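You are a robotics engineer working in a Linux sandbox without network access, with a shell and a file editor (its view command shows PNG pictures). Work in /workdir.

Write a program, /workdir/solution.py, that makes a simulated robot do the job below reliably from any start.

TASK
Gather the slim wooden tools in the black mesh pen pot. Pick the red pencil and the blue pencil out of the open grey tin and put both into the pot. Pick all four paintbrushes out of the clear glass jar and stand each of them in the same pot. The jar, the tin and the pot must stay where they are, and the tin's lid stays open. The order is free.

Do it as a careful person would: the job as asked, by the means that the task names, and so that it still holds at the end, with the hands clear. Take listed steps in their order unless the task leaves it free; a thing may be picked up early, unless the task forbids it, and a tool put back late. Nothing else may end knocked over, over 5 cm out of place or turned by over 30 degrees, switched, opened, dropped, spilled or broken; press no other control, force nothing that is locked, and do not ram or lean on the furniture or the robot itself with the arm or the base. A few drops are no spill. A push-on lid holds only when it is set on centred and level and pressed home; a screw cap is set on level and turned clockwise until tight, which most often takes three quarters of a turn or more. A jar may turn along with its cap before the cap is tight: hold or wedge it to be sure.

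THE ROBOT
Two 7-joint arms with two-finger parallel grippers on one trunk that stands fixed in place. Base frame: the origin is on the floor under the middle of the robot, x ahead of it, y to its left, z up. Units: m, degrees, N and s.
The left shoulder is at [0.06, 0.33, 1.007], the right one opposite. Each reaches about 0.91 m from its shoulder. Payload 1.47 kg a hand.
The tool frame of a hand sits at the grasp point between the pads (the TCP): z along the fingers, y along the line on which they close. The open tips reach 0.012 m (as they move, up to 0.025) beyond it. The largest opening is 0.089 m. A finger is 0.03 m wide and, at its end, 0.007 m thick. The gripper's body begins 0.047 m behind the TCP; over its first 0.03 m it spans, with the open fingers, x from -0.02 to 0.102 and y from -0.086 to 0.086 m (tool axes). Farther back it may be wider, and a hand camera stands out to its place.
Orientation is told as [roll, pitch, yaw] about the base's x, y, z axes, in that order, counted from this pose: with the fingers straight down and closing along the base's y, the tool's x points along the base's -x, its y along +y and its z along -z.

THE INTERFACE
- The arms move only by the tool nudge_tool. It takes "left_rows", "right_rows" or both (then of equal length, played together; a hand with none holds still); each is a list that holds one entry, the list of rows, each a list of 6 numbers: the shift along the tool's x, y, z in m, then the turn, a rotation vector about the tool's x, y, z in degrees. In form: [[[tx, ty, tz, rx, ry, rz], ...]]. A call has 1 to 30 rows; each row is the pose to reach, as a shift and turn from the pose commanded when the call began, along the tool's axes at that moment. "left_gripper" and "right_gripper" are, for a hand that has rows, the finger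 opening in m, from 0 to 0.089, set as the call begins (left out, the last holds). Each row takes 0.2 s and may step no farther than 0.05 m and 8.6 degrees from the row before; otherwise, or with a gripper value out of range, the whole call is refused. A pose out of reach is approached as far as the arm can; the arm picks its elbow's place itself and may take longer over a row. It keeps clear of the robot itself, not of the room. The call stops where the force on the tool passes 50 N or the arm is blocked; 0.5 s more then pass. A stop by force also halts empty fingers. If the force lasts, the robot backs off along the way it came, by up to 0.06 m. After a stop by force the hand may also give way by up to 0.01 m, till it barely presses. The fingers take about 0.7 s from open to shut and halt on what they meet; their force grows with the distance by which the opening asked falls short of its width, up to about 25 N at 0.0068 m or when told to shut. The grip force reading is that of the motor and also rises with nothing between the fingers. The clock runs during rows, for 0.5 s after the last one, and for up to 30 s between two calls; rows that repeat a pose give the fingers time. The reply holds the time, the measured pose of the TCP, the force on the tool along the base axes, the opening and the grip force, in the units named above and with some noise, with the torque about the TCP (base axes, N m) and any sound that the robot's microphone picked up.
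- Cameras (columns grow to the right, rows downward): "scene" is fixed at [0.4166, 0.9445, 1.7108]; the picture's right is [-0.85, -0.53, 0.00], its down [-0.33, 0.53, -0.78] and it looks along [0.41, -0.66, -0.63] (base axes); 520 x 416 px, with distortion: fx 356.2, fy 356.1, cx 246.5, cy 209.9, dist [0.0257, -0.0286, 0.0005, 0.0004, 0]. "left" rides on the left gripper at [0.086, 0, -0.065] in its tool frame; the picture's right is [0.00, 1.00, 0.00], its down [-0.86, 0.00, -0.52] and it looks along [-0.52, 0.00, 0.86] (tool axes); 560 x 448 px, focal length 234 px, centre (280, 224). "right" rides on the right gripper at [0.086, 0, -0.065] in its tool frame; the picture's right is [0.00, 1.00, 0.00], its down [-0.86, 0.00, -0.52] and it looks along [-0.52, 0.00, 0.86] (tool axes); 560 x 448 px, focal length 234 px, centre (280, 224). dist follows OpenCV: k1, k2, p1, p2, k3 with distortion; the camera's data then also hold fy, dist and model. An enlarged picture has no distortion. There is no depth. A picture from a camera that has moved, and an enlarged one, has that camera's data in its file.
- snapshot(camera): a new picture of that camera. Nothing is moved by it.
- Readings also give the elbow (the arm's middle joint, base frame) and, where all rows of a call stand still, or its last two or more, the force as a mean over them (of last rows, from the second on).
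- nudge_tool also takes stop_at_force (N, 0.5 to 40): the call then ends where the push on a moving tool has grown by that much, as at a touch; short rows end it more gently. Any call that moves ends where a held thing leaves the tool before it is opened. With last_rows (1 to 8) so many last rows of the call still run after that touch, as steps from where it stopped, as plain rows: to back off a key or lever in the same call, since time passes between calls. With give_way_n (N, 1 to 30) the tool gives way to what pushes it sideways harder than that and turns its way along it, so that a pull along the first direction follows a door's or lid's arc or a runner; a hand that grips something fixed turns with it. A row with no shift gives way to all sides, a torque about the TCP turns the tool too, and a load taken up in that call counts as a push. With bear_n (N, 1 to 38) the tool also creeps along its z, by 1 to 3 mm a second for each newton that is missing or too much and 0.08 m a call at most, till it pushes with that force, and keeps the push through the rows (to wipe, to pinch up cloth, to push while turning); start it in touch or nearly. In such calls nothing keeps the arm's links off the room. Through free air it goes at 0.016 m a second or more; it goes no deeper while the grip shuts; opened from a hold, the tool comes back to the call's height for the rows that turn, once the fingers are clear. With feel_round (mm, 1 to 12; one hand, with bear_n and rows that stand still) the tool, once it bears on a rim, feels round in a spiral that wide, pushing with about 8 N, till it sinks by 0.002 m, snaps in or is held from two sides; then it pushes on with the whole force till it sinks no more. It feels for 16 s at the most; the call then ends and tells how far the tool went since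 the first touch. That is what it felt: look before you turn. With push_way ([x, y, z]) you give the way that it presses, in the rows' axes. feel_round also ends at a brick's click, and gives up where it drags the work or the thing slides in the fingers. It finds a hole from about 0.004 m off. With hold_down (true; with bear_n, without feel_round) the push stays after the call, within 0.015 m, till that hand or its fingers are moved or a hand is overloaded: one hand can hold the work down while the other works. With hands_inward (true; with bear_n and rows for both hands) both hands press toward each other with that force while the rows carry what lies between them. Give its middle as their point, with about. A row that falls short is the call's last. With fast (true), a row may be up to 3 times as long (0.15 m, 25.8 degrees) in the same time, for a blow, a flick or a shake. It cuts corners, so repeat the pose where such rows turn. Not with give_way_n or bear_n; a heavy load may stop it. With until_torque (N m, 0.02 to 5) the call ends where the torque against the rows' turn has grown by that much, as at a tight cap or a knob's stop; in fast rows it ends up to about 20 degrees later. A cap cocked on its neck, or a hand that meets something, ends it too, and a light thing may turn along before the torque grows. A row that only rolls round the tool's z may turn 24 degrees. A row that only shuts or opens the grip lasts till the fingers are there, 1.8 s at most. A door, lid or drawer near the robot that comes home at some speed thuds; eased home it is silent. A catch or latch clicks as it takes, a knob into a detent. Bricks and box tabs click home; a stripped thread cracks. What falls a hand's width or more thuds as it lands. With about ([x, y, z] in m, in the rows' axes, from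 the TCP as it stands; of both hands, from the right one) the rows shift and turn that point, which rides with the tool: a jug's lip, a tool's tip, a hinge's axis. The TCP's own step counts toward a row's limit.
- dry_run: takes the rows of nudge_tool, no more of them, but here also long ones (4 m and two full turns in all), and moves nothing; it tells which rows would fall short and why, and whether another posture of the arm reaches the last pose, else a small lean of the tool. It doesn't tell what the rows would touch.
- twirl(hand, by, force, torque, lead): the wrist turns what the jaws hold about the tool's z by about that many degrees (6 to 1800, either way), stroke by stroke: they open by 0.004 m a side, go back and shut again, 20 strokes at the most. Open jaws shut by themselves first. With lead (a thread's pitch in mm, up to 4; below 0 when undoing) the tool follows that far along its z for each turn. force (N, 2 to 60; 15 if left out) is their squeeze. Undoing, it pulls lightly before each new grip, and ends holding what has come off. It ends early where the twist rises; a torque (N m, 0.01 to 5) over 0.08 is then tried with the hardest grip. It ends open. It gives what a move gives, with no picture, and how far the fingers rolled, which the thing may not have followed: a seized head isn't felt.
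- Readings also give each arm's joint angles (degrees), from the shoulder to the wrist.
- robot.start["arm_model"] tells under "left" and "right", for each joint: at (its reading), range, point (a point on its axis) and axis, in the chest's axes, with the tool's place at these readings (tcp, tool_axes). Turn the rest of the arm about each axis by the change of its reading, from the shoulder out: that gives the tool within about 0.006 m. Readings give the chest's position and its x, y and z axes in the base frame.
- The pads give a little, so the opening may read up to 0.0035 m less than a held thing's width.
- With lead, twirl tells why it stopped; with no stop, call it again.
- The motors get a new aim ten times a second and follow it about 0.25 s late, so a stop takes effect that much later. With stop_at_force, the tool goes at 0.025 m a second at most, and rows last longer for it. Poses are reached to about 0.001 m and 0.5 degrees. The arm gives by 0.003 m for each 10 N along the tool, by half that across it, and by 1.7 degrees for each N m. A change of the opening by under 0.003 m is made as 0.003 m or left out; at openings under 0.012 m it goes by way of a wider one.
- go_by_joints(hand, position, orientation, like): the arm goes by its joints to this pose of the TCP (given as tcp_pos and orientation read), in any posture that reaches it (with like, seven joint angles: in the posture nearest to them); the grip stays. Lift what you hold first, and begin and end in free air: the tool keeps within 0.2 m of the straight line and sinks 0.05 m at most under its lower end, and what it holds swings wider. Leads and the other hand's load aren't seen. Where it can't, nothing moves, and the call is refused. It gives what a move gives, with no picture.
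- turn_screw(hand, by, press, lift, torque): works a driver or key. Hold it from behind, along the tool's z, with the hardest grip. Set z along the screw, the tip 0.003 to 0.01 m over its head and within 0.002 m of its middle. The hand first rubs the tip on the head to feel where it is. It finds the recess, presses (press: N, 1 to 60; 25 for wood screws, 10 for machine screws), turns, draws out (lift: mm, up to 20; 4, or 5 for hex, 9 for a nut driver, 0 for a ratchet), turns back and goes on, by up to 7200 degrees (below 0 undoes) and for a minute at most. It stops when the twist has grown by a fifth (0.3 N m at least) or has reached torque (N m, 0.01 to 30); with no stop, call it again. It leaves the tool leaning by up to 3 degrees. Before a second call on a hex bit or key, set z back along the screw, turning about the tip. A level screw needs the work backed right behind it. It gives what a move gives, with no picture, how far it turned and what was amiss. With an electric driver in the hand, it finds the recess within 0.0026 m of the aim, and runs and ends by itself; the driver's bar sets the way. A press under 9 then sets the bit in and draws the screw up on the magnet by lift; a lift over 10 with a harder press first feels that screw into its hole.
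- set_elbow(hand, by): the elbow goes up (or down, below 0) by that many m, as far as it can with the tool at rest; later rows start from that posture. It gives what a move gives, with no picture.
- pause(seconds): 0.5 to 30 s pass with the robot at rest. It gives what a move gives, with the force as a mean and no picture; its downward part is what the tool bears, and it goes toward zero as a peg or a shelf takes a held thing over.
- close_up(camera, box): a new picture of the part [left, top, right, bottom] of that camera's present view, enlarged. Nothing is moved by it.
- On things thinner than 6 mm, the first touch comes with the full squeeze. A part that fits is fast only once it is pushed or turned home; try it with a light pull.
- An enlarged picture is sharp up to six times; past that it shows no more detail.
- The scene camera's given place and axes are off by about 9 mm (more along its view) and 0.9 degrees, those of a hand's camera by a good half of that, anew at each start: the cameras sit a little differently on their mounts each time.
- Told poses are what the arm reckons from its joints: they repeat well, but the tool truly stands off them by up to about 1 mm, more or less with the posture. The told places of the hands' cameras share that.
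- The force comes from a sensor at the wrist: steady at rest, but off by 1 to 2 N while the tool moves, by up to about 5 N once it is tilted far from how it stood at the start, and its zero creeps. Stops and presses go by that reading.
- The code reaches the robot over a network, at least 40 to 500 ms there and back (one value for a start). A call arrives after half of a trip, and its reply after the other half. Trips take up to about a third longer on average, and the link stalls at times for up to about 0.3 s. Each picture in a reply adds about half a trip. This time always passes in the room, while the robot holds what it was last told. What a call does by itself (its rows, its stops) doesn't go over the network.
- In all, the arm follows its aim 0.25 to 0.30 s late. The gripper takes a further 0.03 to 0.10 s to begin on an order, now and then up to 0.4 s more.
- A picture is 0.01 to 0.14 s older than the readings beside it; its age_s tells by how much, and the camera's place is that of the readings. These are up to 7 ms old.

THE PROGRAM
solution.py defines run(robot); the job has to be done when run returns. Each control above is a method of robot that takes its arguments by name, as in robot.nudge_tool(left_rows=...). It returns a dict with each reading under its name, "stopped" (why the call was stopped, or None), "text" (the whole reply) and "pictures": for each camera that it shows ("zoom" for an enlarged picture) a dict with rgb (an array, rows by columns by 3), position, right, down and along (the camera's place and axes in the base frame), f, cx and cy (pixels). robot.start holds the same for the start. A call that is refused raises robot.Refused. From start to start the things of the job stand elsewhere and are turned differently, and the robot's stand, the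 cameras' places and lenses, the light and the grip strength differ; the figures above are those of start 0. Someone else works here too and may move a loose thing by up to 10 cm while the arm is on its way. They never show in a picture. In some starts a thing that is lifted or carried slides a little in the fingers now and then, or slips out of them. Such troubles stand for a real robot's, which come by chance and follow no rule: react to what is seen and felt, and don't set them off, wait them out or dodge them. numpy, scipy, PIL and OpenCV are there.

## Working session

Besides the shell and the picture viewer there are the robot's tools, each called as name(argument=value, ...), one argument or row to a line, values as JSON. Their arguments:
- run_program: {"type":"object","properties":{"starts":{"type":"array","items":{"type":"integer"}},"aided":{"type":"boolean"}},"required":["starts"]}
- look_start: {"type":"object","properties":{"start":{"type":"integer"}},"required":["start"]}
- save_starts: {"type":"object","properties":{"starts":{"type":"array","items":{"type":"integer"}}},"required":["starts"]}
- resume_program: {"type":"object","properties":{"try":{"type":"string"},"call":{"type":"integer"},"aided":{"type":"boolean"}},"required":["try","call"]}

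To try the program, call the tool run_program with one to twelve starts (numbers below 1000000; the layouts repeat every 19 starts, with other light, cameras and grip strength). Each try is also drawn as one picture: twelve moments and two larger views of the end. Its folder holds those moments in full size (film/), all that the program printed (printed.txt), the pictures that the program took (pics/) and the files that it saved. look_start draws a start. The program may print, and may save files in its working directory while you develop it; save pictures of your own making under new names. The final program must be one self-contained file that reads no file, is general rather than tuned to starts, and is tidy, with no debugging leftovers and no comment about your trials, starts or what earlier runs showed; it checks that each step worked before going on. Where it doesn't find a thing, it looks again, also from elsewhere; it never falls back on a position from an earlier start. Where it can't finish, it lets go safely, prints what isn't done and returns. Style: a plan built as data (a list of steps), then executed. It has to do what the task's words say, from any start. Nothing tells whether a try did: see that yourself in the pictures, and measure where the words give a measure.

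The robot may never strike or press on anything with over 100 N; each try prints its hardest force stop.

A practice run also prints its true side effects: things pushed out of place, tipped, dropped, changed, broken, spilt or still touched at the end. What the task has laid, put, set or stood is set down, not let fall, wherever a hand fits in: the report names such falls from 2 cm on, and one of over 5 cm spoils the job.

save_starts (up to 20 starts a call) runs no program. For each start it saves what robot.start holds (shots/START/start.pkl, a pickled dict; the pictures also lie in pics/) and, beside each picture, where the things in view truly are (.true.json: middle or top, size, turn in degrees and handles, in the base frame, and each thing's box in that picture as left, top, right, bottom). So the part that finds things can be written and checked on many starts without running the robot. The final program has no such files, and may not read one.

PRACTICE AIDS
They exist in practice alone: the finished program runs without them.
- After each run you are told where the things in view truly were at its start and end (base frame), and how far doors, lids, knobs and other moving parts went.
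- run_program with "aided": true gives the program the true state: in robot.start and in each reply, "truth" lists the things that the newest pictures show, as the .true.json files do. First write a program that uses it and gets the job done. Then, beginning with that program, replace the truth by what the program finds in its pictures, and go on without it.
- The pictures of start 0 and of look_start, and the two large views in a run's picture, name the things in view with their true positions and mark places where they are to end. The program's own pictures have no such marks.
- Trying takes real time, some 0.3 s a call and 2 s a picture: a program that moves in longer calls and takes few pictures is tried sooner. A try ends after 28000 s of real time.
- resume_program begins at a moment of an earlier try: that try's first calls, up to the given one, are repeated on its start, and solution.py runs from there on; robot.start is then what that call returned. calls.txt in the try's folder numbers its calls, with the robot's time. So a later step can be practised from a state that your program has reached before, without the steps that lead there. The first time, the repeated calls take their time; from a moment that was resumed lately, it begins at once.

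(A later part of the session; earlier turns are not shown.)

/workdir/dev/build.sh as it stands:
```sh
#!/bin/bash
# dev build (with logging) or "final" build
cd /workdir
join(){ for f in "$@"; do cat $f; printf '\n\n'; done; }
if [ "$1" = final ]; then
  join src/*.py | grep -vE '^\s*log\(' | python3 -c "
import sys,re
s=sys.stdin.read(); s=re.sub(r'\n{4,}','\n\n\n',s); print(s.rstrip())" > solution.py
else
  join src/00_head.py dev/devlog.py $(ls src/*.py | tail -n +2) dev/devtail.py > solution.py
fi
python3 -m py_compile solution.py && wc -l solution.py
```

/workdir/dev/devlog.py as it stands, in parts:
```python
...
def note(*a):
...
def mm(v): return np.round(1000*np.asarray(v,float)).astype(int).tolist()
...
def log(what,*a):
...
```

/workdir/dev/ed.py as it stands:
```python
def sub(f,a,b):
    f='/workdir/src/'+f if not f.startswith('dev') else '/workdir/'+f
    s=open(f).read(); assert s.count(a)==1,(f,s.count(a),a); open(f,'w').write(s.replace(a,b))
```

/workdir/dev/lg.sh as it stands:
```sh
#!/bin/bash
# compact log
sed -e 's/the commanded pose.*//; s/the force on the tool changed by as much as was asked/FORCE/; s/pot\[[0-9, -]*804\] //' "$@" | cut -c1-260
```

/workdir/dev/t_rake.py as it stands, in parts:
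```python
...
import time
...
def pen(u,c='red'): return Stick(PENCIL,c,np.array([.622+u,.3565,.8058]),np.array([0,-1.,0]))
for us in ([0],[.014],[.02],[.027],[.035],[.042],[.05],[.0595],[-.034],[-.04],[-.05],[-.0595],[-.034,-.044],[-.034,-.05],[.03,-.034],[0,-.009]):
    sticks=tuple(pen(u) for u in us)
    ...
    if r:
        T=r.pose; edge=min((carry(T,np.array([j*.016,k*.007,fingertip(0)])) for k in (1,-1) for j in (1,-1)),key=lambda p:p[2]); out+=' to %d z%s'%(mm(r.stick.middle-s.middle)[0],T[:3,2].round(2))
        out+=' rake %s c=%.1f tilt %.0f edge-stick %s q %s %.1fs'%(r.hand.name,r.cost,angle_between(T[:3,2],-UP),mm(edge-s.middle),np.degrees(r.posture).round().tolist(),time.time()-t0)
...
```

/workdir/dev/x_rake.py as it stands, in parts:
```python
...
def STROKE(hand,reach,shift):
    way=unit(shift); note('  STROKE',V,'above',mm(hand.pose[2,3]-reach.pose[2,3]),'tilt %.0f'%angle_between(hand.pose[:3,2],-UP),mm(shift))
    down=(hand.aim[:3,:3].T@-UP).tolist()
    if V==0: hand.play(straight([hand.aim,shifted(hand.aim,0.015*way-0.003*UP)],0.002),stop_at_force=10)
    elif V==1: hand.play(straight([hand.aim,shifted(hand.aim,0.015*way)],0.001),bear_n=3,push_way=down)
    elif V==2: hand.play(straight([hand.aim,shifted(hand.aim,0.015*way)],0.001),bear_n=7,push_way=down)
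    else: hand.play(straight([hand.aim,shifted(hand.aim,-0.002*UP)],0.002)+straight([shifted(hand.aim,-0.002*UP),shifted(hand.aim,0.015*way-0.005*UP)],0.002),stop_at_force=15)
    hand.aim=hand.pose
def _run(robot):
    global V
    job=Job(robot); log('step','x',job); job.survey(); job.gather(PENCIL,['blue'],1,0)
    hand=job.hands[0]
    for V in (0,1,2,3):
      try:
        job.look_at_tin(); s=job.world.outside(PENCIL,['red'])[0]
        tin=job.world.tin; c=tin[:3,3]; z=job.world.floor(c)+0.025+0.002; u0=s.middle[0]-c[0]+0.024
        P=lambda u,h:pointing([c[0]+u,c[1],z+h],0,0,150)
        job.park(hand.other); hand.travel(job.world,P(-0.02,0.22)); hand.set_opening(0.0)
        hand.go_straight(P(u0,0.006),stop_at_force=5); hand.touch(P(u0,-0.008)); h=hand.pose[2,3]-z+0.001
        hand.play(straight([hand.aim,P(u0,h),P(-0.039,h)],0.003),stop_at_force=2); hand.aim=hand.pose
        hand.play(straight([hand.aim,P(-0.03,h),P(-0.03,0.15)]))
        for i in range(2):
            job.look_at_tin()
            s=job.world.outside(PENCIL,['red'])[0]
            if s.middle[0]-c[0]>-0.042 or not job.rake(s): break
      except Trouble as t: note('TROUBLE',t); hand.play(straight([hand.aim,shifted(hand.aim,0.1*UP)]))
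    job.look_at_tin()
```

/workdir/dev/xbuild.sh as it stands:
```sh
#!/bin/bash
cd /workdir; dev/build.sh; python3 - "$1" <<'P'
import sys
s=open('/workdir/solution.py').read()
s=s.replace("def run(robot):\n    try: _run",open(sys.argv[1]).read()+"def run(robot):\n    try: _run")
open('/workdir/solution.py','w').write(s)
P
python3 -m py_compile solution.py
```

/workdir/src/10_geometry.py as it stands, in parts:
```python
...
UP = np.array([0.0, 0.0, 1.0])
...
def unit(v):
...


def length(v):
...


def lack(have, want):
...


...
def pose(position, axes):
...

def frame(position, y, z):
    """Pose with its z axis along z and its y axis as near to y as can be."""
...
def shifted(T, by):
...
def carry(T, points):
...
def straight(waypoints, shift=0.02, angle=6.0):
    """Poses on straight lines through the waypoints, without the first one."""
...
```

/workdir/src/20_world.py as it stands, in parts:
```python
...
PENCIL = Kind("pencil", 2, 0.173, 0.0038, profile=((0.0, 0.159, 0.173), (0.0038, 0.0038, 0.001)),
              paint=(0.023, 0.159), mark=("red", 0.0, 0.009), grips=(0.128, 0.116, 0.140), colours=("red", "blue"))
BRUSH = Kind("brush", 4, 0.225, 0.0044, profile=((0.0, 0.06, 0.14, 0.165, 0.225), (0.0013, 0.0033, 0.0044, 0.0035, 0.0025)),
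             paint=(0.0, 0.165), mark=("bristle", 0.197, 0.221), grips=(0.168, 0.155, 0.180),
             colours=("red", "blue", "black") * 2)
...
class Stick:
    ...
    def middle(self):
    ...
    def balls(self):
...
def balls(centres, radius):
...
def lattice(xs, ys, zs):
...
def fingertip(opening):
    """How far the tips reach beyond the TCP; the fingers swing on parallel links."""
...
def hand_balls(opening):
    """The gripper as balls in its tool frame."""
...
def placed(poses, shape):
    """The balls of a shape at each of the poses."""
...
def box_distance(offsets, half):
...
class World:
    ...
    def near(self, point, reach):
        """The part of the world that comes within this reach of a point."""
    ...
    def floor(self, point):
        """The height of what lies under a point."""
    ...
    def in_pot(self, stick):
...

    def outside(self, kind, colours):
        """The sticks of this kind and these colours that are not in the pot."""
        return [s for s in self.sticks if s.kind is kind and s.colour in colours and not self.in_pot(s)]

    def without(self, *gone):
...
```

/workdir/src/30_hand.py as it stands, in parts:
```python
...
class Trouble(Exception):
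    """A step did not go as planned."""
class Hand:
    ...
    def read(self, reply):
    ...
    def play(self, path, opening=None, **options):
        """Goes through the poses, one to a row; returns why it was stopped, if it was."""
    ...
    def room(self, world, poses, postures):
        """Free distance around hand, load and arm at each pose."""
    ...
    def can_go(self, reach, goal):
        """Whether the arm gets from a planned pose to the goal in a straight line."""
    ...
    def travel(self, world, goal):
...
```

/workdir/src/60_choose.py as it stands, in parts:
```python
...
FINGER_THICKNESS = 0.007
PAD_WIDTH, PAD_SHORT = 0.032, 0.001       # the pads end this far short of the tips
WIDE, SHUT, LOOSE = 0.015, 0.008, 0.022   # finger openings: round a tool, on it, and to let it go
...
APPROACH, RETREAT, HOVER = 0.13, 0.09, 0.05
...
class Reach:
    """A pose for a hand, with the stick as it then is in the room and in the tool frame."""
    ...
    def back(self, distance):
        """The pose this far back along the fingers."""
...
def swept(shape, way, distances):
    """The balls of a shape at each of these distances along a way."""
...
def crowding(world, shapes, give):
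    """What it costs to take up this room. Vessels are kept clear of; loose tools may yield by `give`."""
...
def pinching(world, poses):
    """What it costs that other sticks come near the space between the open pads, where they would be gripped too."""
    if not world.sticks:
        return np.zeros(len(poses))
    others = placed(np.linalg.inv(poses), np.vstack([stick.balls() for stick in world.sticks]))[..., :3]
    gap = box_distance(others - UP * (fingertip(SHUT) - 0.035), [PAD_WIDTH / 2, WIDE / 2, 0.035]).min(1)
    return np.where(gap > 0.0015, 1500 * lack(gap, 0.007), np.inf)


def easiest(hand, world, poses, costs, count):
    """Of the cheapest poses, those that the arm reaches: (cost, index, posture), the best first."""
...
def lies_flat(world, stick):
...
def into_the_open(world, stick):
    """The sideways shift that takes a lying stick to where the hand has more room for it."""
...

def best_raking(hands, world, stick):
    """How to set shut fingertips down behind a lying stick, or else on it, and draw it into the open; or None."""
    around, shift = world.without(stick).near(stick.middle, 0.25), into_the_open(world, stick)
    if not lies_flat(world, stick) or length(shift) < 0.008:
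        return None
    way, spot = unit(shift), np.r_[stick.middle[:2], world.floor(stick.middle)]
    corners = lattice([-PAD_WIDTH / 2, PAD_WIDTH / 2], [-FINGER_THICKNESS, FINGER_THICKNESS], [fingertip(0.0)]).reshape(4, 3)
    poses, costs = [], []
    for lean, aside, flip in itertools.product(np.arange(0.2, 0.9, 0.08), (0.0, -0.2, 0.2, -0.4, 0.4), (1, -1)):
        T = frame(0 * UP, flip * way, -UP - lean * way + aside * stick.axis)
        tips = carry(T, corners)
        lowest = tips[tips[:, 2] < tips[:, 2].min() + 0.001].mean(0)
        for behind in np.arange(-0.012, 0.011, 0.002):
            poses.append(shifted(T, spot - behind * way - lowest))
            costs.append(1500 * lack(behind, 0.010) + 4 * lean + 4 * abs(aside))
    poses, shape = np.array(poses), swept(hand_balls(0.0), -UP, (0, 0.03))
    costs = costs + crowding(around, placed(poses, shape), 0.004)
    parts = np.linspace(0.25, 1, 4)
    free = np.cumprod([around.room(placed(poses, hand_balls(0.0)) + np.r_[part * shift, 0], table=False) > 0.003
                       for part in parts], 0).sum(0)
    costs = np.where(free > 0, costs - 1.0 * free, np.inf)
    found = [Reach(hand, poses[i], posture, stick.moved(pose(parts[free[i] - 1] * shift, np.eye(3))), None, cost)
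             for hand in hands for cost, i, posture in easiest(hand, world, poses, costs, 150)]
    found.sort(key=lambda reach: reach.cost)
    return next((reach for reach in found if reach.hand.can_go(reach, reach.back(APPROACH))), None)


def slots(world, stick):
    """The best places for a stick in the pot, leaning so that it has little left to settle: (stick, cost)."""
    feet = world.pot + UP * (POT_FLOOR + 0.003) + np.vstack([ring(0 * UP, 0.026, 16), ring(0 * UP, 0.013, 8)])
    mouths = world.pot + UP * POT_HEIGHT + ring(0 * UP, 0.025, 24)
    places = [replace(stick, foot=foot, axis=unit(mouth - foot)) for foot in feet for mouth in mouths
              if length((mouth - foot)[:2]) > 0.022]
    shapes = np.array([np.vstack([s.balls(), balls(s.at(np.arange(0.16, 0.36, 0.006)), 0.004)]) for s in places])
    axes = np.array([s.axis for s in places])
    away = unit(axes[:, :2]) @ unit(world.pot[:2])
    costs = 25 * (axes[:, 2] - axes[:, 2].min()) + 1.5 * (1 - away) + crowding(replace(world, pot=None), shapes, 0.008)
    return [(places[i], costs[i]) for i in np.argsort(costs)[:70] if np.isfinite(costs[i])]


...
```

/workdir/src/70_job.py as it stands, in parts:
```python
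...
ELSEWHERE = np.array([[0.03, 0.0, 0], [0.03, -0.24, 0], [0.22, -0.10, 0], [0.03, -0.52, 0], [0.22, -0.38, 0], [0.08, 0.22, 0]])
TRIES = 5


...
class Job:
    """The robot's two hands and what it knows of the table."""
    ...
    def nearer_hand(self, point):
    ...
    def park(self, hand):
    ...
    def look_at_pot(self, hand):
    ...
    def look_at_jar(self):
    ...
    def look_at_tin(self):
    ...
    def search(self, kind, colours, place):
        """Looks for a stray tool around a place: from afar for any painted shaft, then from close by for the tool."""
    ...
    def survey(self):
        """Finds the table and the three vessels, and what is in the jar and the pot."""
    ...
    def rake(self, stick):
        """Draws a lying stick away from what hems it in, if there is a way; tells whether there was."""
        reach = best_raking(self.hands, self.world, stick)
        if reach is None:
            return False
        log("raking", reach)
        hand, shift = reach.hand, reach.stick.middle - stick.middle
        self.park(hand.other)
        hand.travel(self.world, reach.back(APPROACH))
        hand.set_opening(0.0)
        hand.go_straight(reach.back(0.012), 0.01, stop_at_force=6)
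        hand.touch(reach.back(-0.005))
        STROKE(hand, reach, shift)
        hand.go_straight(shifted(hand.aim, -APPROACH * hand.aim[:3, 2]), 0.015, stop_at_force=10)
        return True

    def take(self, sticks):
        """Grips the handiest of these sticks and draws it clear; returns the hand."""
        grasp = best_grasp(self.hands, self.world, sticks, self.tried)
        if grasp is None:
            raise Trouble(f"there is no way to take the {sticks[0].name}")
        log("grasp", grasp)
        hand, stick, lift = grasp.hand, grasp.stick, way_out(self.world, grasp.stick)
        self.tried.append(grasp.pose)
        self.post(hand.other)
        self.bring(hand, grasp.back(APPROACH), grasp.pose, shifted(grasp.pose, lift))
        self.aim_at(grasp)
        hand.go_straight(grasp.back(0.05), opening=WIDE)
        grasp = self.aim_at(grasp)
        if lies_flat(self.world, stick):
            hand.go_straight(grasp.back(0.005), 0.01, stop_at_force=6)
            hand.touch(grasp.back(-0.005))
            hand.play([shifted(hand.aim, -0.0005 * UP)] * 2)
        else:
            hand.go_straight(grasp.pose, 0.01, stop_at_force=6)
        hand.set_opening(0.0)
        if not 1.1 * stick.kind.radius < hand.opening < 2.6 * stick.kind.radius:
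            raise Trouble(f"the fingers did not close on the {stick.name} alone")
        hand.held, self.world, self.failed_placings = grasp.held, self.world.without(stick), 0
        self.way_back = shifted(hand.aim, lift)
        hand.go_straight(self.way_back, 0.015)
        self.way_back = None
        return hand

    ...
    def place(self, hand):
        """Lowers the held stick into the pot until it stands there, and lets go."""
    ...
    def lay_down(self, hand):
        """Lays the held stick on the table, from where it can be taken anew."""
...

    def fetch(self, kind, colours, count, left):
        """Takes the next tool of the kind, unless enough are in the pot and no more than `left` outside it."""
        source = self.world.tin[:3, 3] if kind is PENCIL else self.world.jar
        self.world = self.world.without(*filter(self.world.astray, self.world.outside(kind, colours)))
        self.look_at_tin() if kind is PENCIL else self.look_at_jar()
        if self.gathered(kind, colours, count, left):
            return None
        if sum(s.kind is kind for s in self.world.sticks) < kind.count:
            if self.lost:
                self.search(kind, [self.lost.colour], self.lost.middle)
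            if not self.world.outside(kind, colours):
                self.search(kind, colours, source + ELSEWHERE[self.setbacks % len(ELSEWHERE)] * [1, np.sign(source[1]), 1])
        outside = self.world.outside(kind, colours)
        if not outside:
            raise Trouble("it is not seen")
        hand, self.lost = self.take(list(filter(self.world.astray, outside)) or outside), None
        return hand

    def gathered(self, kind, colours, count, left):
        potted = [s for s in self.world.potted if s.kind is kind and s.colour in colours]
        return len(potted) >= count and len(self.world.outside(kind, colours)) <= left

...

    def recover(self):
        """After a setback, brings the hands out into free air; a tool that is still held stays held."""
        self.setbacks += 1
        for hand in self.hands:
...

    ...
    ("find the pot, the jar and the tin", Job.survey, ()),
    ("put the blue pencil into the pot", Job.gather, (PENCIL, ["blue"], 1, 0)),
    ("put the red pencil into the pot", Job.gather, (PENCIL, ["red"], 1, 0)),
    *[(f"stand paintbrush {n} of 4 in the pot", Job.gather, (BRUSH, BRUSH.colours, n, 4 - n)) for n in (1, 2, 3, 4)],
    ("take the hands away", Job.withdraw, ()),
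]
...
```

```bash
cd /workdir && python3 - <<'E'
exec(open('dev/ed.py').read())
s=open('src/60_choose.py').read()
a=s.index('def best_raking'); b=s.index('def slots')
s=s[:a]+'''def best_raking(hands, world, stick):
    """How to draw a lying stick into the open with shut fingertips: (hand, pose, stroke), or None.

    They are set down behind it. Where there is no room for that, they are set on it and roll it a little way."""
    around, shift = world.without(stick).near(stick.middle, 0.25), into_the_open(world, stick)
    if not lies_flat(world, stick) or length(shift) < 0.008:
        return None
    way, spot = unit(shift), np.r_[stick.middle[:2], world.floor(stick.middle)]
    corners = lattice([-PAD_WIDTH / 2, PAD_WIDTH / 2], [-FINGER_THICKNESS, FINGER_THICKNESS], [fingertip(0.0)]).reshape(4, 3)
    options = []
    for lean, aside, flip in itertools.product(np.arange(0.2, 0.9, 0.08), (0.0, -0.2, 0.2, -0.4, 0.4), (1, -1)):
        T = frame(0 * UP, flip * way, -UP - lean * way + aside * stick.axis)
        tips = carry(T, corners)
        lowest = tips[tips[:, 2] < tips[:, 2].min() + 0.001].mean(0)
        for behind in np.r_[np.arange(-0.013, 0.0, 0.001), np.arange(0.0, 0.011, 0.002)]:
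            rolled = 2 * (2 * FINGER_THICKNESS + behind + 0.001) if behind < stick.kind.radius else np.inf
            options.append((shifted(T, spot - behind * way - lowest), min(rolled, length(shift)),
                            1500 * lack(behind, 0.010) + 4 * lean + 4 * abs(aside)))
    poses, strokes, costs = (np.array(column) for column in zip(*options))
    shapes = placed(poses, hand_balls(0.0))
    parts = np.cumprod([around.room(shapes + np.outer(part * strokes, np.r_[way, 0])[:, None], table=False) > 0.002
                        for part in (0.25, 0.5, 0.75, 1.0)], 0).mean(0)
    costs += crowding(around, placed(poses, swept(hand_balls(0.0), -UP, (0, 0.03))), 0.004) + np.where(parts, -4 * parts, np.inf)
    found = sorted(((cost, hand, i, posture) for hand in hands for cost, i, posture in easiest(hand, world, poses, costs, 150)),
                   key=lambda option: option[0])
    for cost, hand, i, posture in found:
        reach = Reach(hand, poses[i], posture, stick, None, cost)
        if hand.can_go(reach, reach.back(APPROACH)):
            return reach, parts[i] * strokes[i] * way
    return None


'''+s[b:]
open('src/60_choose.py','w').write(s)
sub('70_job.py','''        reach = best_raking(self.hands, self.world, stick)
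        if reach is None:
            return False
        log("raking", reach)
        hand, shift = reach.hand, reach.stick.middle - stick.middle
''','''        raking = best_raking(self.hands, self.world, stick)
        if raking is None:
            return False
        reach, shift = raking
        log("raking", reach)
        hand = reach.hand
''')
sub('dev/t_rake.py',"T=r.pose;","r,sh=r; T=r.pose;")
sub('dev/t_rake.py',"mm(r.stick.middle-s.middle)[0]","mm(sh)[0]")
s=open('dev/t_rake.py').read().replace("for us in ([0],[.014],[.02],[.027],","for us in ([.027],").replace("[.0595]","[.055],[.061]").replace("[-.0595]","[-.055],[-.061]"); open('dev/t_rake.py','w').write(s)
s=open('dev/x_rake.py').read()
a=s.index("    if V==0"); b=s.index("    hand.aim=hand.pose\ndef _run")
s=s[:a]+'''    if V==0: hand.play(straight([hand.aim,shifted(hand.aim,shift)],0.001 if length(shift)<.02 else .002),bear_n=3,push_way=down)
    elif V==1: hand.play(straight([hand.aim,shifted(hand.aim,shift)],0.001 if length(shift)<.02 else .002),bear_n=1.5,push_way=down)
    elif V==2: hand.play(straight([hand.aim,shifted(hand.aim,shift)],0.001 if length(shift)<.02 else .002),bear_n=6,push_way=down)
'''+s[b:]
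s=s.replace("for V in (0,1,2,3)","for V in (0,1,2)").replace("for i in range(2):","for i in range(5):")
s=s.replace("        job.park(hand.other); hand.travel(job.world,P(-0.02,0.22))","        if u0>-0.025: push(job,hand,P,u0,z)\n#")
a=s.index("#"); b=s.index("        for i in range(5)")
body=s[a+1:b]; s=s[:a]+s[b:]
s=s.replace("def _run","def push(job,hand,P,u0,z):\n        job.park(hand.other); hand.travel(job.world,P(-0.02,0.22))"+body+"def _run")
open('dev/x_rake.py','w').write(s)
E
python3 dev/t_rake.py; dev/xbuild.sh dev/x_rake.py
```

```text
[0.027] grasp [] shift -24 to -24 z[ 0.34 -0.   -0.94] rake left c=-0.1 tilt 20 edge-stick [10, -16, -4] q [2.0, 25.0, 3.0, 116.0, -10.0, 20.0, -76.0] 1.3s
[0.035] grasp [] shift -32 to -32 z[ 0.4   0.18 -0.9 ] rake left c=1.6 tilt 26 edge-stick [10, 0, -4] q [13.0, 25.0, -7.0, 115.0, -31.0, 20.0, -58.0] 1.1s
[0.042] grasp [] shift -40 to -10 z[ 0.61  0.29 -0.73] rake right c=9.3 tilt 43 edge-stick [8, 0, -4] q [50.0, 74.0, -8.0, 40.0, -20.0, 28.0, -17.0] 1.2s
[0.05] grasp [] shift -48 to -28 z[ 0.45  0.17 -0.87] rake left c=19.5 tilt 29 edge-stick [-1, 0, -4] q [15.0, 25.0, -11.0, 117.0, -36.0, 14.0, -53.0] 1.2s
[0.055] grasp [] shift -52 to -16 z[ 0.58  0.3  -0.76] rake right c=25.9 tilt 41 edge-stick [-4, 0, -4] q [49.0, 76.0, -6.0, 35.0, -16.0, 32.0, -23.0] 1.2s
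[0.061] grasp [] shift -58 to -10 z[ 0.61  0.29 -0.73] rake right c=33.6 tilt 43 edge-stick [-10, 0, -4] q [50.0, 74.0, -8.0, 39.0, -20.0, 28.0, -18.0] 1.1s
[-0.034] grasp 6.7 shift 32 to 32 z[-0.27  0.   -0.96] rake left c=-0.9 tilt 16 edge-stick [-10, -16, -4] q [3.0, 31.0, 3.0, 97.0, -0.0, 68.0, -84.0] 1.1s
[-0.04] grasp 10.9 shift 38 to 19 z[-0.4   0.18 -0.9 ] rake left c=5.9 tilt 26 edge-stick [-8, 0, -4] q [7.0, 38.0, 2.0, 84.0, -8.0, 82.0, -76.0] 1.4s
[-0.05] grasp [] shift 48 to 19 z[-0.4   0.18 -0.9 ] rake left c=19.9 tilt 26 edge-stick [2, 0, -4] q [7.0, 38.0, 2.0, 84.0, -8.0, 82.0, -76.0] 1.3s
[-0.055] grasp [] shift 52 to 16 z[-0.4   0.   -0.92] rake left c=25.7 tilt 24 edge-stick [7, -16, -4] q [3.0, 38.0, 4.0, 85.0, 0.0, 80.0, -84.0] 1.5s
[-0.061] grasp 4.1 shift 58 to 4 z[-0.4   0.   -0.92] rake left c=34.7 tilt 24 edge-stick [13, -16, -4] q [3.0, 38.0, 4.0, 85.0, 0.0, 80.0, -84.0] 1.0s
[-0.034, -0.044] grasp 18.6 shift 32 to 15 z[-0.34  0.   -0.94] rake left c=20.1 tilt 20 edge-stick [0, -16, -4] q [3.0, 37.0, 4.0, 87.0, -0.0, 76.0, -84.0] 1.1s
[-0.034, -0.05] grasp 9.1 shift 32 to 24 z[-0.33  0.18 -0.92] rake left c=9.9 tilt 22 edge-stick [-6, 0, -4] q [8.0, 36.0, 1.0, 88.0, -9.0, 77.0, -76.0] 1.2s
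[0.03, -0.034] grasp [] shift -28 to -28 z[ 0.4   0.18 -0.9 ] rake left c=0.2 tilt 26 edge-stick [10, 0, -4] q [13.0, 25.0, -7.0, 117.0, -31.0, 19.0, -58.0] 1.2s
[0, -0.009] grasp [] shift 12
1865 solution.py
```

```bash
cd /workdir && python3 - <<'E'
exec(open('dev/ed.py').read())
sub('60_choose.py','''            rolled = 2 * (2 * FINGER_THICKNESS + behind + 0.001) if behind < stick.kind.radius else np.inf
            options.append((shifted(T, spot - behind * way - lowest), min(rolled, length(shift)),
                            1500 * lack(behind, 0.010) + 4 * lean + 4 * abs(aside)))
''','''            overlap = behind + 2 * FINGER_THICKNESS / np.hypot(1, lean)
            stroke = length(shift) if behind > stick.kind.radius else 2 * overlap + 0.003
            options.append((shifted(T, spot - behind * way - lowest), stroke, 1500 * lack(overlap, 0.023) + 4 * lean + 4 * abs(aside)))
''')
sub('60_choose.py',"np.arange(-0.013, 0.0, 0.001)","np.arange(-0.014, 0.0, 0.001)")
sub('60_choose.py','''    """What it costs that other sticks come near the space between the open pads, where they would be gripped too."""
    if not world.sticks:
        return np.zeros(len(poses))
    others = placed(np.linalg.inv(poses), np.vstack([stick.balls() for stick in world.sticks]))[..., :3]
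    gap = box_distance(others - UP * (fingertip(SHUT) - 0.035), [PAD_WIDTH / 2, WIDE / 2, 0.035]).min(1)
    return np.where(gap > 0.0015, 1500 * lack(gap, 0.007), np.inf)
''','''    """What it costs that other things come near the space between the open pads, where they would be gripped too."""
    between = balls(lattice([-0.01, 0.01], [0.0], fingertip(SHUT) - np.array([0.007, 0.02, 0.035])), WIDE / 2)
    costs = np.where(replace(world, sticks=()).room(placed(poses, between), table=False) > 0, 0.0, np.inf)
    if not world.sticks:
        return costs
    others = placed(np.linalg.inv(poses), np.vstack([stick.balls() for stick in world.sticks]))[..., :3]
    gap = box_distance(others - UP * (fingertip(SHUT) - 0.035), [PAD_WIDTH / 2, WIDE / 2, 0.035]).min(1)
    return costs + np.where(gap > 0.0015, 1500 * lack(gap, 0.007), np.inf)
''')
E
python3 dev/t_rake.py | cut -c1-150 | head -11; dev/xbuild.sh dev/x_rake.py
```

```text
[0.027] grasp [] shift -24 to -24 z[ 0.34 -0.   -0.94] rake left c=-0.1 tilt 20 edge-stick [10, -16, -4] q [2.0, 25.0, 3.0, 116.0, -10.0, 20.0, -76.0]
[0.035] grasp [] shift -32 to -32 z[ 0.4   0.18 -0.9 ] rake left c=1.9 tilt 26 edge-stick [10, 0, -4] q [13.0, 25.0, -7.0, 115.0, -31.0, 20.0, -58.0] 
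[0.042] grasp [] shift -40 to -30 z[ 0.45  0.17 -0.87] rake left c=10.6 tilt 29 edge-stick [6, 0, -4] q [15.0, 25.0, -11.0, 118.0, -36.0, 14.0, -53.0]
[0.05] grasp [] shift -48 to -26 z[ 0.45  0.17 -0.87] rake left c=20.4 tilt 29 edge-stick [-1, 0, -4] q [15.0, 25.0, -11.0, 117.0, -36.0, 14.0, -53.0]
[0.055] grasp [] shift -52 to -17 z[ 0.58  0.3  -0.76] rake right c=27.7 tilt 41 edge-stick [-4, 0, -4] q [49.0, 76.0, -6.0, 35.0, -16.0, 32.0, -23.0]
[0.061] grasp [] shift -58 to -5 z[ 0.58  0.3  -0.76] rake right c=36.7 tilt 41 edge-stick [-10, 0, -4] q [49.0, 76.0, -6.0, 35.0, -16.0, 32.0, -23.0]
[-0.034] grasp 6.7 shift 32 to 32 z[-0.27  0.   -0.96] rake left c=-0.9 tilt 16 edge-stick [-10, -16, -4] q [3.0, 31.0, 3.0, 97.0, -0.0, 68.0, -84.0] 
[-0.04] grasp 10.9 shift 38 to 19 z[-0.4   0.18 -0.9 ] rake left c=6.2 tilt 26 edge-stick [-8, 0, -4] q [7.0, 38.0, 2.0, 84.0, -8.0, 82.0, -76.0] 1.3s
[-0.05] grasp [] shift 48 to 18 z[-0.4   0.18 -0.9 ] rake left c=20.2 tilt 26 edge-stick [2, 0, -4] q [7.0, 38.0, 2.0, 84.0, -8.0, 82.0, -76.0] 1.2s
[-0.055] grasp [] shift 52 to 15 z[-0.4   0.   -0.92] rake left c=26.0 tilt 24 edge-stick [7, -16, -4] q [3.0, 38.0, 4.0, 85.0, 0.0, 80.0, -84.0] 1.3s
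[-0.061] grasp [] shift 58 to 3 z[-0.4   0.   -0.92] rake left c=35.0 tilt 24 edge-stick [13, -16, -4] q [3.0, 38.0, 4.0, 85.0, 0.0, 80.0, -84.0] 1.1s
1867 solution.py
```

run_program(
  starts=[21],
  aided=true,
)

```text
start 21: the program crashed; ended at 151 s after 58 calls; force stops 0; side effects: cash tin is still touched; picture: runs/017_start21/film.png
truly, at the start (base frame, m): art brush middle [0.631, -0.18, 0.926], turned -72.0 degrees; pen pot top [0.664, 0.021, 0.804], turned 79.0 degrees; display stand middle [1.241, 0.7, 0.935], turned 88.0 degrees; art brush middle [0.642, -0.174, 0.926], turned -40.0 degrees; art brush middle [0.647, -0.157, 0.926], turned 7.0 degrees; art brush middle [0.64, -0.146, 0.924], turned 4.0 degrees; pencil middle [0.622, 0.32, 0.806], turned -90.0 degrees; pencil middle [0.588, 0.32, 0.806], turned -90.0 degrees; brush jar middle [0.625, -0.16, 0.875], turned -90.0 degrees
truly, at the end (base frame, m): art brush middle [0.631, -0.18, 0.926], turned -72.0 degrees; pen pot top [0.664, 0.021, 0.804], turned 79.0 degrees; display stand middle [1.241, 0.7, 0.935], turned 88.0 degrees; art brush middle [0.642, -0.174, 0.926], turned -40.0 degrees; art brush middle [0.647, -0.157, 0.926], turned 7.0 degrees; art brush middle [0.64, -0.146, 0.924], turned 4.0 degrees; pencil middle [0.662, 0.321, 0.806], turned -87.0 degrees; pencil middle [0.588, 0.32, 0.806], turned -90.0 degrees; cash tin middle [0.622, 0.32, 0.829], turned -90.0 degrees; cash tin lid middle [0.706, 0.32, 0.924], turned to 105.0 degrees (shut 0.0, open 105.0); smeared price tag middle [0.787, 0.465, 0.802], turned -81.0 degrees; pen pot middle [0.664, 0.021, 0.849], turned 79.0 degrees; brush jar middle [0.625, -0.16, 0.875], turned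 -90.0 degrees; holder strip middle [0.901, 0.125, 0.809], its own corners [[0.809, 0.226, 0.802], [0.949, 0.0, 0.813], [0.992, 0.026, 0.813], [0.852, 0.253, 0.802]], 100% lying open; plywood price tag middle [0.82, 0.58, 0.802], turned -97.0 degrees; loose card panel middle [1.025, 0.295, 0.8], its own corners [[0.992, 0.316, 0.8], [1.017, 0.257, 0.8], [1.058, 0.274, 0.8], [1.033, 0.333, 0.8]], 100% lying open
truly, parts that move: cash tin lid turns from 0 (shut) to 105 (open) degrees: 105 at the start, 105 to 105 on the way, 105 at the end
Traceback (most recent call last):
  File "solution.py", line 1893, in run
    try: _run(Spy(robot))
         ~~~~^^^^^^^^^^^^
  File "solution.py", line 1878, in _run
    job=Job(robot); log('step','x',job); job.survey(); job.gather(PENCIL,['blue'],1,0)
                                                       ~~~~~~~~~~^^^^^^^^^^^^^^^^^^^^^
  File "solution.py", line 1807, in gather
    hand = hand or self.fetch(kind, colours, count, left)
                   ~~~~~~~~~~^^^^^^^^^^^^^^^^^^^^^^^^^^^^
  File "solution.py", line 1790, in fetch
    hand, self.lost = self.take(list(filter(self.world.astray, outside)) or outside), None
                      ~~~~~~~~~^^^^^^^^^^^^^^^^^^^^^^^^^^^^^^^^^^^^^^^^^^^^^^^^^^^^^
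  File "solution.py", line 1706, in take
    raise Trouble(f"the fingers did not close on the {stick.name} alone")
<run_path>.Trouble: the fingers did not close on the blue pencil alone
```

```bash
cd /workdir && grep -E 'STROKE|TROUBLE|truth' -A0 runs/017_start21/log.txt | grep -v '^--' | sed -E 's/brush\[[^]]*\][0-9]* //g; s/(pot|jar)\[[^]]*\][0-9]* ?//g; s/pencil\[6[67][0-9], [0-9]*, 87.\][0-9]* //' | tail -n +8; grep -A1 STROKE runs/017_start21/log.txt | grep play | dev/lg.sh | cut -c1-150
```

```text
(no output)
```

```bash
cd /workdir && python3 - <<'E'
exec(open('dev/ed.py').read())
sub('70_job.py','''        if grasp is None:
            raise Trouble(f"there is no way to take the {sticks[0].name}")
''','''        if (grasp is None or grasp.cost > AWKWARD) and any(self.rake(stick) for stick in sticks) or grasp is None:
            raise Trouble(f"there is no room to take the {sticks[0].name}")
''')
sub('70_job.py',"TRIES = 5\n","AWKWARD = 10   # the cost of a grasp from which on more room is made for it first\nTRIES = 12\n")
sub('70_job.py','''    ("put the blue pencil into the pot", Job.gather, (PENCIL, ["blue"], 1, 0)),
    ("put the red pencil into the pot", Job.gather, (PENCIL, ["red"], 1, 0)),
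    *[(f"stand paintbrush {n} of 4 in the pot", Job.gather, (BRUSH, BRUSH.colours, n, 4 - n)) for n in (1, 2, 3, 4)],
''','''    *[(f"put pencil {n} of 2 into the pot", Job.gather, (PENCIL, n)) for n in (1, 2)],
    *[(f"stand paintbrush {n} of 4 in the pot", Job.gather, (BRUSH, n)) for n in (1, 2, 3, 4)],
''')
s=open('src/70_job.py').read()
a=s.index('    def fetch('); b=s.index('    def recover(')
s=s[:a]+'''    def fetch(self, kind, count):
        """Takes the next tool of the kind, unless that many are in the pot; returns the hand."""
        source = self.world.tin[:3, 3] if kind is PENCIL else self.world.jar
        self.world = self.world.without(*filter(self.world.astray, self.world.outside(kind)))
        self.look_at_tin() if kind is PENCIL else self.look_at_jar()
        if self.gathered(kind, count):
            return None
        if self.lost and self.world.missing(kind):
            self.search(kind, self.lost.middle)
        if not self.world.outside(kind):
            self.search(kind, source + ELSEWHERE[self.setbacks % len(ELSEWHERE)] * [1, np.sign(source[1]), 1])
        outside = self.world.outside(kind)
        if not outside:
            raise Trouble("it is not seen")
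        hand, self.lost = self.take(list(filter(self.world.astray, outside)) or outside), None
        return hand

    def gathered(self, kind, count):
        return sum(s.kind is kind for s in self.world.potted) >= count >= 0 and len(self.world.outside(kind)) <= kind.count - count

    def gather(self, kind, count):
        """Sees to it that this many tools of the kind stand in the pot."""
        hand = next((hand for hand in self.hands if hand.held), None)
        if hand and (self.failed_placings >= 3 or not self.surveyed):
            self.lay_down(hand)
            hand = None
        if not self.surveyed:
            self.survey()
        elif self.setbacks:
            self.look_at_pot(hand.other if hand else self.nearer_hand(self.world.pot))
        hand = hand or self.fetch(kind, count)
        if hand:
            self.place(hand)
        if not self.gathered(kind, count):
            raise Trouble("it is not seen standing in the pot")
        self.lost = None

'''+s[b:]
s=s.replace(" >= count >= 0 and"," >= count and")
open('src/70_job.py','w').write(s)
E
grep -n "lost" src/70_job.py
```

```text
28:        self.lost = None      # a tool as it last was in a hand, until it is seen again
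140:                self.world, self.lost = self.world.plus(stick), stick
272:            self.lost, hand.held = hand.held.moved(hand.pose), None
298:        if self.lost and self.world.missing(kind):
299:            self.search(kind, self.lost.middle)
305:        hand, self.lost = self.take(list(filter(self.world.astray, outside)) or outside), None
326:        self.lost = None
```

```bash
cd /workdir && python3 - <<'E'
exec(open('dev/ed.py').read())
sub('20_world.py','''    def outside(self, kind, colours):
        """The sticks of this kind and these colours that are not in the pot."""
        return [s for s in self.sticks if s.kind is kind and s.colour in colours and not self.in_pot(s)]
''','''    def outside(self, kind):
        """The sticks of this kind that are not in the pot."""
        return [s for s in self.sticks if s.kind is kind and not self.in_pot(s)]

    def missing(self, kind):
        return sum(s.kind is kind for s in self.sticks) < kind.count
''')
sub('70_job.py',"self.search(kind, self.lost.middle)","self.search(kind, [self.lost.colour], self.lost.middle)")
sub('70_job.py',"self.search(kind, source + ELSE","self.search(kind, kind.colours, source + ELSE")
sub('70_job.py','''        return sum(s.kind is kind for s in self.world.potted) >= count and len(self.world.outside(kind)) <= kind.count - count
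''','''        potted = sum(s.kind is kind for s in self.world.potted)
        return potted >= count and len(self.world.outside(kind)) <= kind.count - count
''')
s=open('dev/x_rake.py').read()
s=s.replace("job.survey(); job.gather(PENCIL,['blue'],1,0)","""job.survey()
    for _ in range(6):
        try: job.gather(PENCIL,1); break
        except Trouble as t: note('TROUBLE',t); job.recover()
    job.setbacks=0""").replace("outside(PENCIL,['red'])","outside(PENCIL)").replace("    global V\n","    global V; V=0\n")
open('dev/x_rake.py','w').write(s)
E
dev/xbuild.sh dev/x_rake.py
```

```text
1869 solution.py
```

run_program(
  starts=[21],
  aided=true,
)

```text
start 21: the program ran to its end; ended at 1112 s after 368 calls; force stops 0; side effects: none; picture: runs/018_start21/film.png
truly, at the start (base frame, m): art brush middle [0.631, -0.18, 0.926], turned -72.0 degrees; pen pot top [0.664, 0.021, 0.804], turned 79.0 degrees; display stand middle [1.241, 0.7, 0.935], turned 88.0 degrees; art brush middle [0.642, -0.174, 0.926], turned -40.0 degrees; art brush middle [0.647, -0.157, 0.926], turned 7.0 degrees; art brush middle [0.64, -0.146, 0.924], turned 4.0 degrees; pencil middle [0.622, 0.32, 0.806], turned -90.0 degrees; pencil middle [0.588, 0.32, 0.806], turned -90.0 degrees; brush jar middle [0.625, -0.16, 0.875], turned -90.0 degrees
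truly, at the end (base frame, m): art brush middle [0.631, -0.18, 0.926], turned -72.0 degrees; display stand middle [1.241, 0.7, 0.935], turned 88.0 degrees; art brush middle [0.642, -0.174, 0.926], turned -40.0 degrees; art brush middle [0.647, -0.157, 0.926], turned 7.0 degrees; art brush middle [0.64, -0.146, 0.924], turned 4.0 degrees; pencil middle [0.679, 0.027, 0.875], turned 20.0 degrees; pencil middle [0.553, 0.321, 0.806], turned -90.0 degrees; cash tin lid middle [0.699, 0.321, 0.924], turned to 105.0 degrees (shut 0.0, open 105.0); cash tin middle [0.615, 0.32, 0.829], turned -90.0 degrees; brush jar middle [0.625, -0.16, 0.875], turned -90.0 degrees; pen pot middle [0.664, 0.021, 0.849], turned 79.0 degrees; smeared price tag middle [0.787, 0.465, 0.802], turned -81.0 degrees
truly, parts that move: cash tin lid turns from 0 (shut) to 105 (open) degrees: 105 at the start, 105 to 105 on the way, 105 at the end; tag topper punch lever turns from 0 (shut) to 11 (open) degrees: -0 at the start, -0 to -0 on the way, -0 at the end
```

```bash
cd /workdir && grep -E 'STROKE|TROUBLE|truth' -A0 runs/018_start21/log.txt | grep -v '^--' | sed -E 's/brush\[[^]]*\][0-9]* //g; s/(pot|jar)\[[^]]*\][0-9]* ?//g; s/pencil\[6[67][0-9], [0-9]*, 87.\][0-9]* //' | tail -n +8; grep -A1 STROKE runs/018_start21/log.txt | grep play | dev/lg.sh | cut -c1-150
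```

```text
      truth pencil[588, 320, 806]0 tin[622, 320, 829]0 
      truth pencil[563, 320, 806]144 tin[622, 320, 829]0 
  STROKE 0 above 0 tilt 26 [7, 0, 0]
      truth pencil[562, 321, 806]144 tin[624, 320, 829]0 
  STROKE 0 above 0 tilt 24 [1, 0, 0]
      truth pencil[562, 321, 806]144 tin[623, 320, 829]0 
  STROKE 0 above 0 tilt 24 [1, 0, 0]
      truth pencil[561, 321, 806]144 tin[623, 320, 829]0 
  STROKE 0 above 0 tilt 24 [1, 0, 0]
      truth pencil[561, 321, 806]144 tin[623, 320, 829]0 
  STROKE 0 above 0 tilt 24 [1, 0, 0]
      truth pencil[560, 321, 806]144 tin[622, 320, 829]0 
      truth pencil[560, 321, 806]144 tin[622, 320, 829]0 
  STROKE 1 above 0 tilt 24 [1, 0, 0]
      truth pencil[559, 321, 806]144 tin[621, 320, 829]0 
  STROKE 1 above 0 tilt 24 [1, 0, 0]
      truth pencil[558, 321, 806]144 tin[620, 320, 829]0 
  STROKE 1 above 0 tilt 24 [1, 0, 0]
      truth pencil[558, 321, 806]144 tin[619, 320, 829]0 
  STROKE 1 above 0 tilt 24 [1, 0, 0]
      truth pencil[557, 321, 806]144 tin[619, 320, 829]0 
  STROKE 1 above 0 tilt 24 [1, 0, 0]
      truth pencil[557, 321, 806]144 tin[619, 320, 829]0 
      truth pencil[557, 321, 806]144 tin[619, 320, 829]0 
  STROKE 2 above 0 tilt 24 [1, 0, 0]
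      truth pencil[556, 321, 806]144 tin[618, 320, 829]0 
  STROKE 2 above 0 tilt 24 [1, 0, 0]
      truth pencil[555, 321, 806]144 tin[617, 320, 829]0 
  STROKE 2 above 0 tilt 24 [1, 0, 0]
      truth pencil[555, 322, 806]144 tin[617, 320, 829]0 
  STROKE 2 above 0 tilt 24 [1, 0, 0]
      truth pencil[554, 321, 806]144 tin[616, 320, 829]0 
  STROKE 2 above 0 tilt 24 [1, 0, 0]
      truth pencil[553, 321, 806]144 tin[615, 320, 829]0 
    play l t=286.8 [583, 332, 828] miss 0.9 0.1 gap 0.0 F [-1.8, 0.1, 3.0] [3, 38, 2, 85, -11, 81, -82]  
    play l t=337.0 [579, 321, 826] miss 0.5 0.1 gap 0.0 F [-0.5, -0.1, 2.0] [-11, 39, 15, 86, -8, 81, 96]  
    play l t=392.3 [579, 321, 826] miss 0.4 0.0 gap 0.0 F [-0.4, -0.2, 2.0] [-16, 40, 22, 86, -12, 81, 99]  
    play l t=448.8 [579, 321, 826] miss 0.2 0.1 gap 0.0 F [-1.1, 0.7, 2.0] [-14, 40, 20, 85, -11, 81, 98]  
    play l t=506.4 [578, 321, 826] miss 0.5 0.1 gap 0.0 F [-1.0, -1.1, 2.9] [-15, 39, 21, 86, -11, 81, 98]  
    play l t=573.9 [577, 321, 826] miss 0.6 0.0 gap 0.0 F [0.2, -0.3, 1.2] [-13, 39, 18, 86, -10, 81, 98]  
    play l t=630.0 [576, 322, 826] miss 0.3 0.1 gap 0.0 F [-1.3, 0.3, 2.3] [-13, 39, 19, 86, -10, 81, 98]  
    play l t=686.5 [575, 321, 826] miss 0.6 0.0 gap 0.0 F [0.1, -0.3, 0.9] [-14, 38, 19, 87, -10, 81, 98]  
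    play l t=742.7 [575, 322, 826] miss 0.6 0.1 gap 0.0 F [0.3, 0.1, 0.8] [-12, 38, 17, 87, -9, 80, 97]  
    play l t=799.1 [575, 320, 826] miss 0.5 0.1 gap 0.0 F [-0.3, -0.3, 0.6] [-17, 39, 24, 87, -13, 81, 100]  
    play l t=863.7 [574, 321, 826] miss 0.7 0.1 gap 0.0 F [-0.9, 0.0, 4.2] [-14, 38, 19, 87, -10, 80, 98]  
    play l t=918.6 [574, 322, 826] miss 0.7 0.1 gap 0.0 F [-1.7, -0.1, 3.9] [-15, 38, 20, 87, -11, 80, 98]  
    play l t=973.3 [573, 322, 826] miss 0.7 0.0 gap 0.0 F [-1.0, 0.2, 3.7] [-16, 38, 21, 87, -12, 81, 98]  
    play l t=1027.0 [572, 322, 826] miss 0.9 0.0 gap 0.0 F [-1.9, 0.3, 3.8] [-17, 39, 23, 88, -12, 80, 100]  
    play l t=1082.5 [571, 322, 826] miss 0.5 0.1 gap 0.0 F [-2.0, 0.6, 4.9] [-15, 38, 21, 88, -11, 80, 99]  
```

```bash
cd /workdir && python3 - <<'E'
exec(open('dev/ed.py').read())
s=open('src/60_choose.py').read()
a=s.index('def best_raking'); b=s.index('def slots')
s=s[:a]+'''def rake_poses(stick, floor, way):
    """Poses with shut fingertips on the floor about a stick: (pose, how far they reach over its axis, cost)."""
    corners = lattice([-PAD_WIDTH / 2, PAD_WIDTH / 2], [-FINGER_THICKNESS, FINGER_THICKNESS], [fingertip(0.0)]).reshape(4, 3)
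    for lean, aside, flip in itertools.product(np.arange(0.2, 0.9, 0.08), (0.0, -0.2, 0.2, -0.4, 0.4), (1, -1)):
        T = frame(0 * UP, flip * way, -UP - lean * way + aside * stick.axis)
        tips = carry(T, corners)
        lowest = tips[tips[:, 2] < tips[:, 2].min() + 0.001].mean(0)
        for overlap in np.r_[np.arange(0.002, 0.008, 0.001), np.arange(0.009, 0.024, 0.002)]:
            spot = np.r_[stick.middle[:2], floor] - way * (overlap - 2 * FINGER_THICKNESS / np.hypot(1, lean))
            yield shifted(T, spot - lowest), overlap, 1000 * lack(overlap, 0.023) + 8 * lean + 4 * abs(aside)


def best_raking(hands, world, stick):
    """How to draw a lying stick into the open: (reach, stroke, whether the fingertips press on it), or None.

    They are set down behind it. Where there is no room for that, they are set on it and roll it a little way."""
    around, shift = world.without(stick).near(stick.middle, 0.25), into_the_open(world, stick)
    if not lies_flat(world, stick) or length(shift) < 0.008:
        return None
    way, shape = unit(shift), hand_balls(0.0)
    shape[shape[:, 2] > fingertip(0.0) - 0.012, 3] -= 0.003   # the very tips may touch a wall
    poses, overlaps, costs = (np.array(column) for column in zip(*rake_poses(stick, world.floor(stick.middle), way)))
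    on_top = overlaps < 2 * FINGER_THICKNESS + 0.002
    strokes = np.outer(np.where(on_top, np.minimum(2 * overlaps + 0.003, 0.014), length(shift)), way)
    free = np.cumprod([around.room(placed(poses, shape) + part * balls(strokes, 0.0)[:, None], table=False) > 0.002
                       for part in (0.25, 0.5, 0.75, 1.0)], 0).mean(0)
    costs += crowding(around, placed(poses, swept(shape, -UP, (0, 0.03))), 0.004) + np.where(free, -6 * free, np.inf)
    found = [(Reach(hand, poses[i], posture, stick, None, cost), free[i] * strokes[i], on_top[i])
             for hand in hands for cost, i, posture in easiest(hand, world, poses, costs, 150)]
    found.sort(key=lambda raking: raking[0].cost)
    return next((raking for raking in found if raking[0].hand.can_go(raking[0], raking[0].back(APPROACH))), None)


'''+s[b:]
open('src/60_choose.py','w').write(s)
sub('70_job.py',"reach, shift = raking","reach, stroke, on_top = raking")
sub('70_job.py','''        STROKE(hand, reach, shift)
''','''        log("stroke", mm(hand.pose[2, 3] - reach.pose[2, 3]), mm(stroke), on_top, V)
        if on_top:
            hand.play(straight([hand.aim, shifted(hand.aim, stroke)], 0.001), bear_n=V, push_way=(-UP @ hand.aim[:3, :3]).tolist())
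        else:
            lifted = shifted(hand.aim, 0.001 * UP)
            hand.play([lifted] + straight([lifted, shifted(lifted, stroke)], 0.004), stop_at_force=4)
        hand.aim = hand.pose
''')
sub('dev/t_rake.py',"r,sh=r;","r,sh,top=r; out+=' top'*int(top);")
s=open('dev/x_rake.py').read()
s=s[s.index("def push"):].replace("V=0","V=2.5").replace("for V in (0,1,2)","for V in (2.5,1.5,5)").replace("range(5)","range(4)").replace(">-0.042",">-0.036")
open('dev/x_rake.py','w').write(s)
E
python3 dev/t_rake.py | cut -c1-150; dev/xbuild.sh dev/x_rake.py
```

```text
[0.027] grasp [] shift -24 to -24 z[ 0.34 -0.   -0.94] rake left c=-0.7 tilt 20 edge-stick [10, -16, -4] q [2.0, 25.0, 3.0, 116.0, -10.0, 20.0, -76.0]
[0.035] grasp [] shift -32 to -32 z[ 0.4   0.18 -0.9 ] rake left c=1.4 tilt 26 edge-stick [10, 0, -4] q [13.0, 25.0, -7.0, 115.0, -31.0, 20.0, -58.0] 
[0.042] grasp [] shift -40 to -30 z[ 0.45  0.17 -0.87] rake left c=8.5 tilt 29 edge-stick [7, 0, -4] q [15.0, 25.0, -11.0, 117.0, -36.0, 14.0, -53.0] 
[0.05] grasp [] shift -48 top to -14 z[ 0.45  0.17 -0.87] rake left c=15.0 tilt 29 edge-stick [-1, 0, -4] q [15.0, 25.0, -11.0, 117.0, -36.0, 14.0, -5
[0.055] grasp [] shift -52 top to -14 z[ 0.61  0.29 -0.73] rake right c=19.4 tilt 43 edge-stick [-2, 0, -4] q [50.0, 75.0, -8.0, 38.0, -19.0, 29.0, -1
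[0.061] grasp [] shift -58 top to -9 z[ 0.61  0.29 -0.73] rake right c=25.4 tilt 43 edge-stick [-8, 0, -4] q [50.0, 75.0, -8.0, 38.0, -19.0, 29.0, -18
[-0.034] grasp 6.7 shift 32 to 32 z[-0.27  0.   -0.96] rake left c=-1.9 tilt 16 edge-stick [-10, -16, -4] q [3.0, 31.0, 3.0, 97.0, -0.0, 68.0, -84.0] 
[-0.04] grasp 10.9 shift 38 to 38 z[-0.27  0.   -0.96] rake left c=2.7 tilt 16 edge-stick [-6, -16, -4] q [3.0, 31.0, 3.0, 97.0, 0.0, 68.0, -84.0] 0.9
[-0.05] grasp [] shift 48 top to 14 z[-0.4   0.   -0.92] rake left c=12.0 tilt 24 edge-stick [2, -16, -4] q [3.0, 38.0, 4.0, 86.0, 0.0, 80.0, -84.0] 0
[-0.055] grasp [] shift 52 top to 14 z[-0.4   0.   -0.92] rake left c=17.0 tilt 24 edge-stick [7, -16, -4] q [3.0, 38.0, 4.0, 86.0, 0.0, 80.0, -84.0] 
[-0.061] grasp [] shift 58
[-0.034, -0.044] grasp 18.6 shift 32 to 16 z[-0.33  0.18 -0.92] rake left c=8.5 tilt 22 edge-stick [-4, 0, -4] q [8.0, 36.0, 1.0, 87.0, -9.0, 78.0, -7
[-0.034, -0.05] grasp 9.1 shift 32 to 24 z[-0.33  0.18 -0.92] rake left c=1.9 tilt 22 edge-stick [-10, 0, -4] q [8.0, 35.0, 1.0, 89.0, -9.0, 77.0, -76
[0.03, -0.034] grasp [] shift -28 to -28 z[ 0.4   0.18 -0.9 ] rake left c=0.0 tilt 26 edge-stick [10, 0, -4] q [13.0, 25.0, -7.0, 117.0, -31.0, 19.0, 
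[0, -0.009] grasp [] shift 12
1876 solution.py
```

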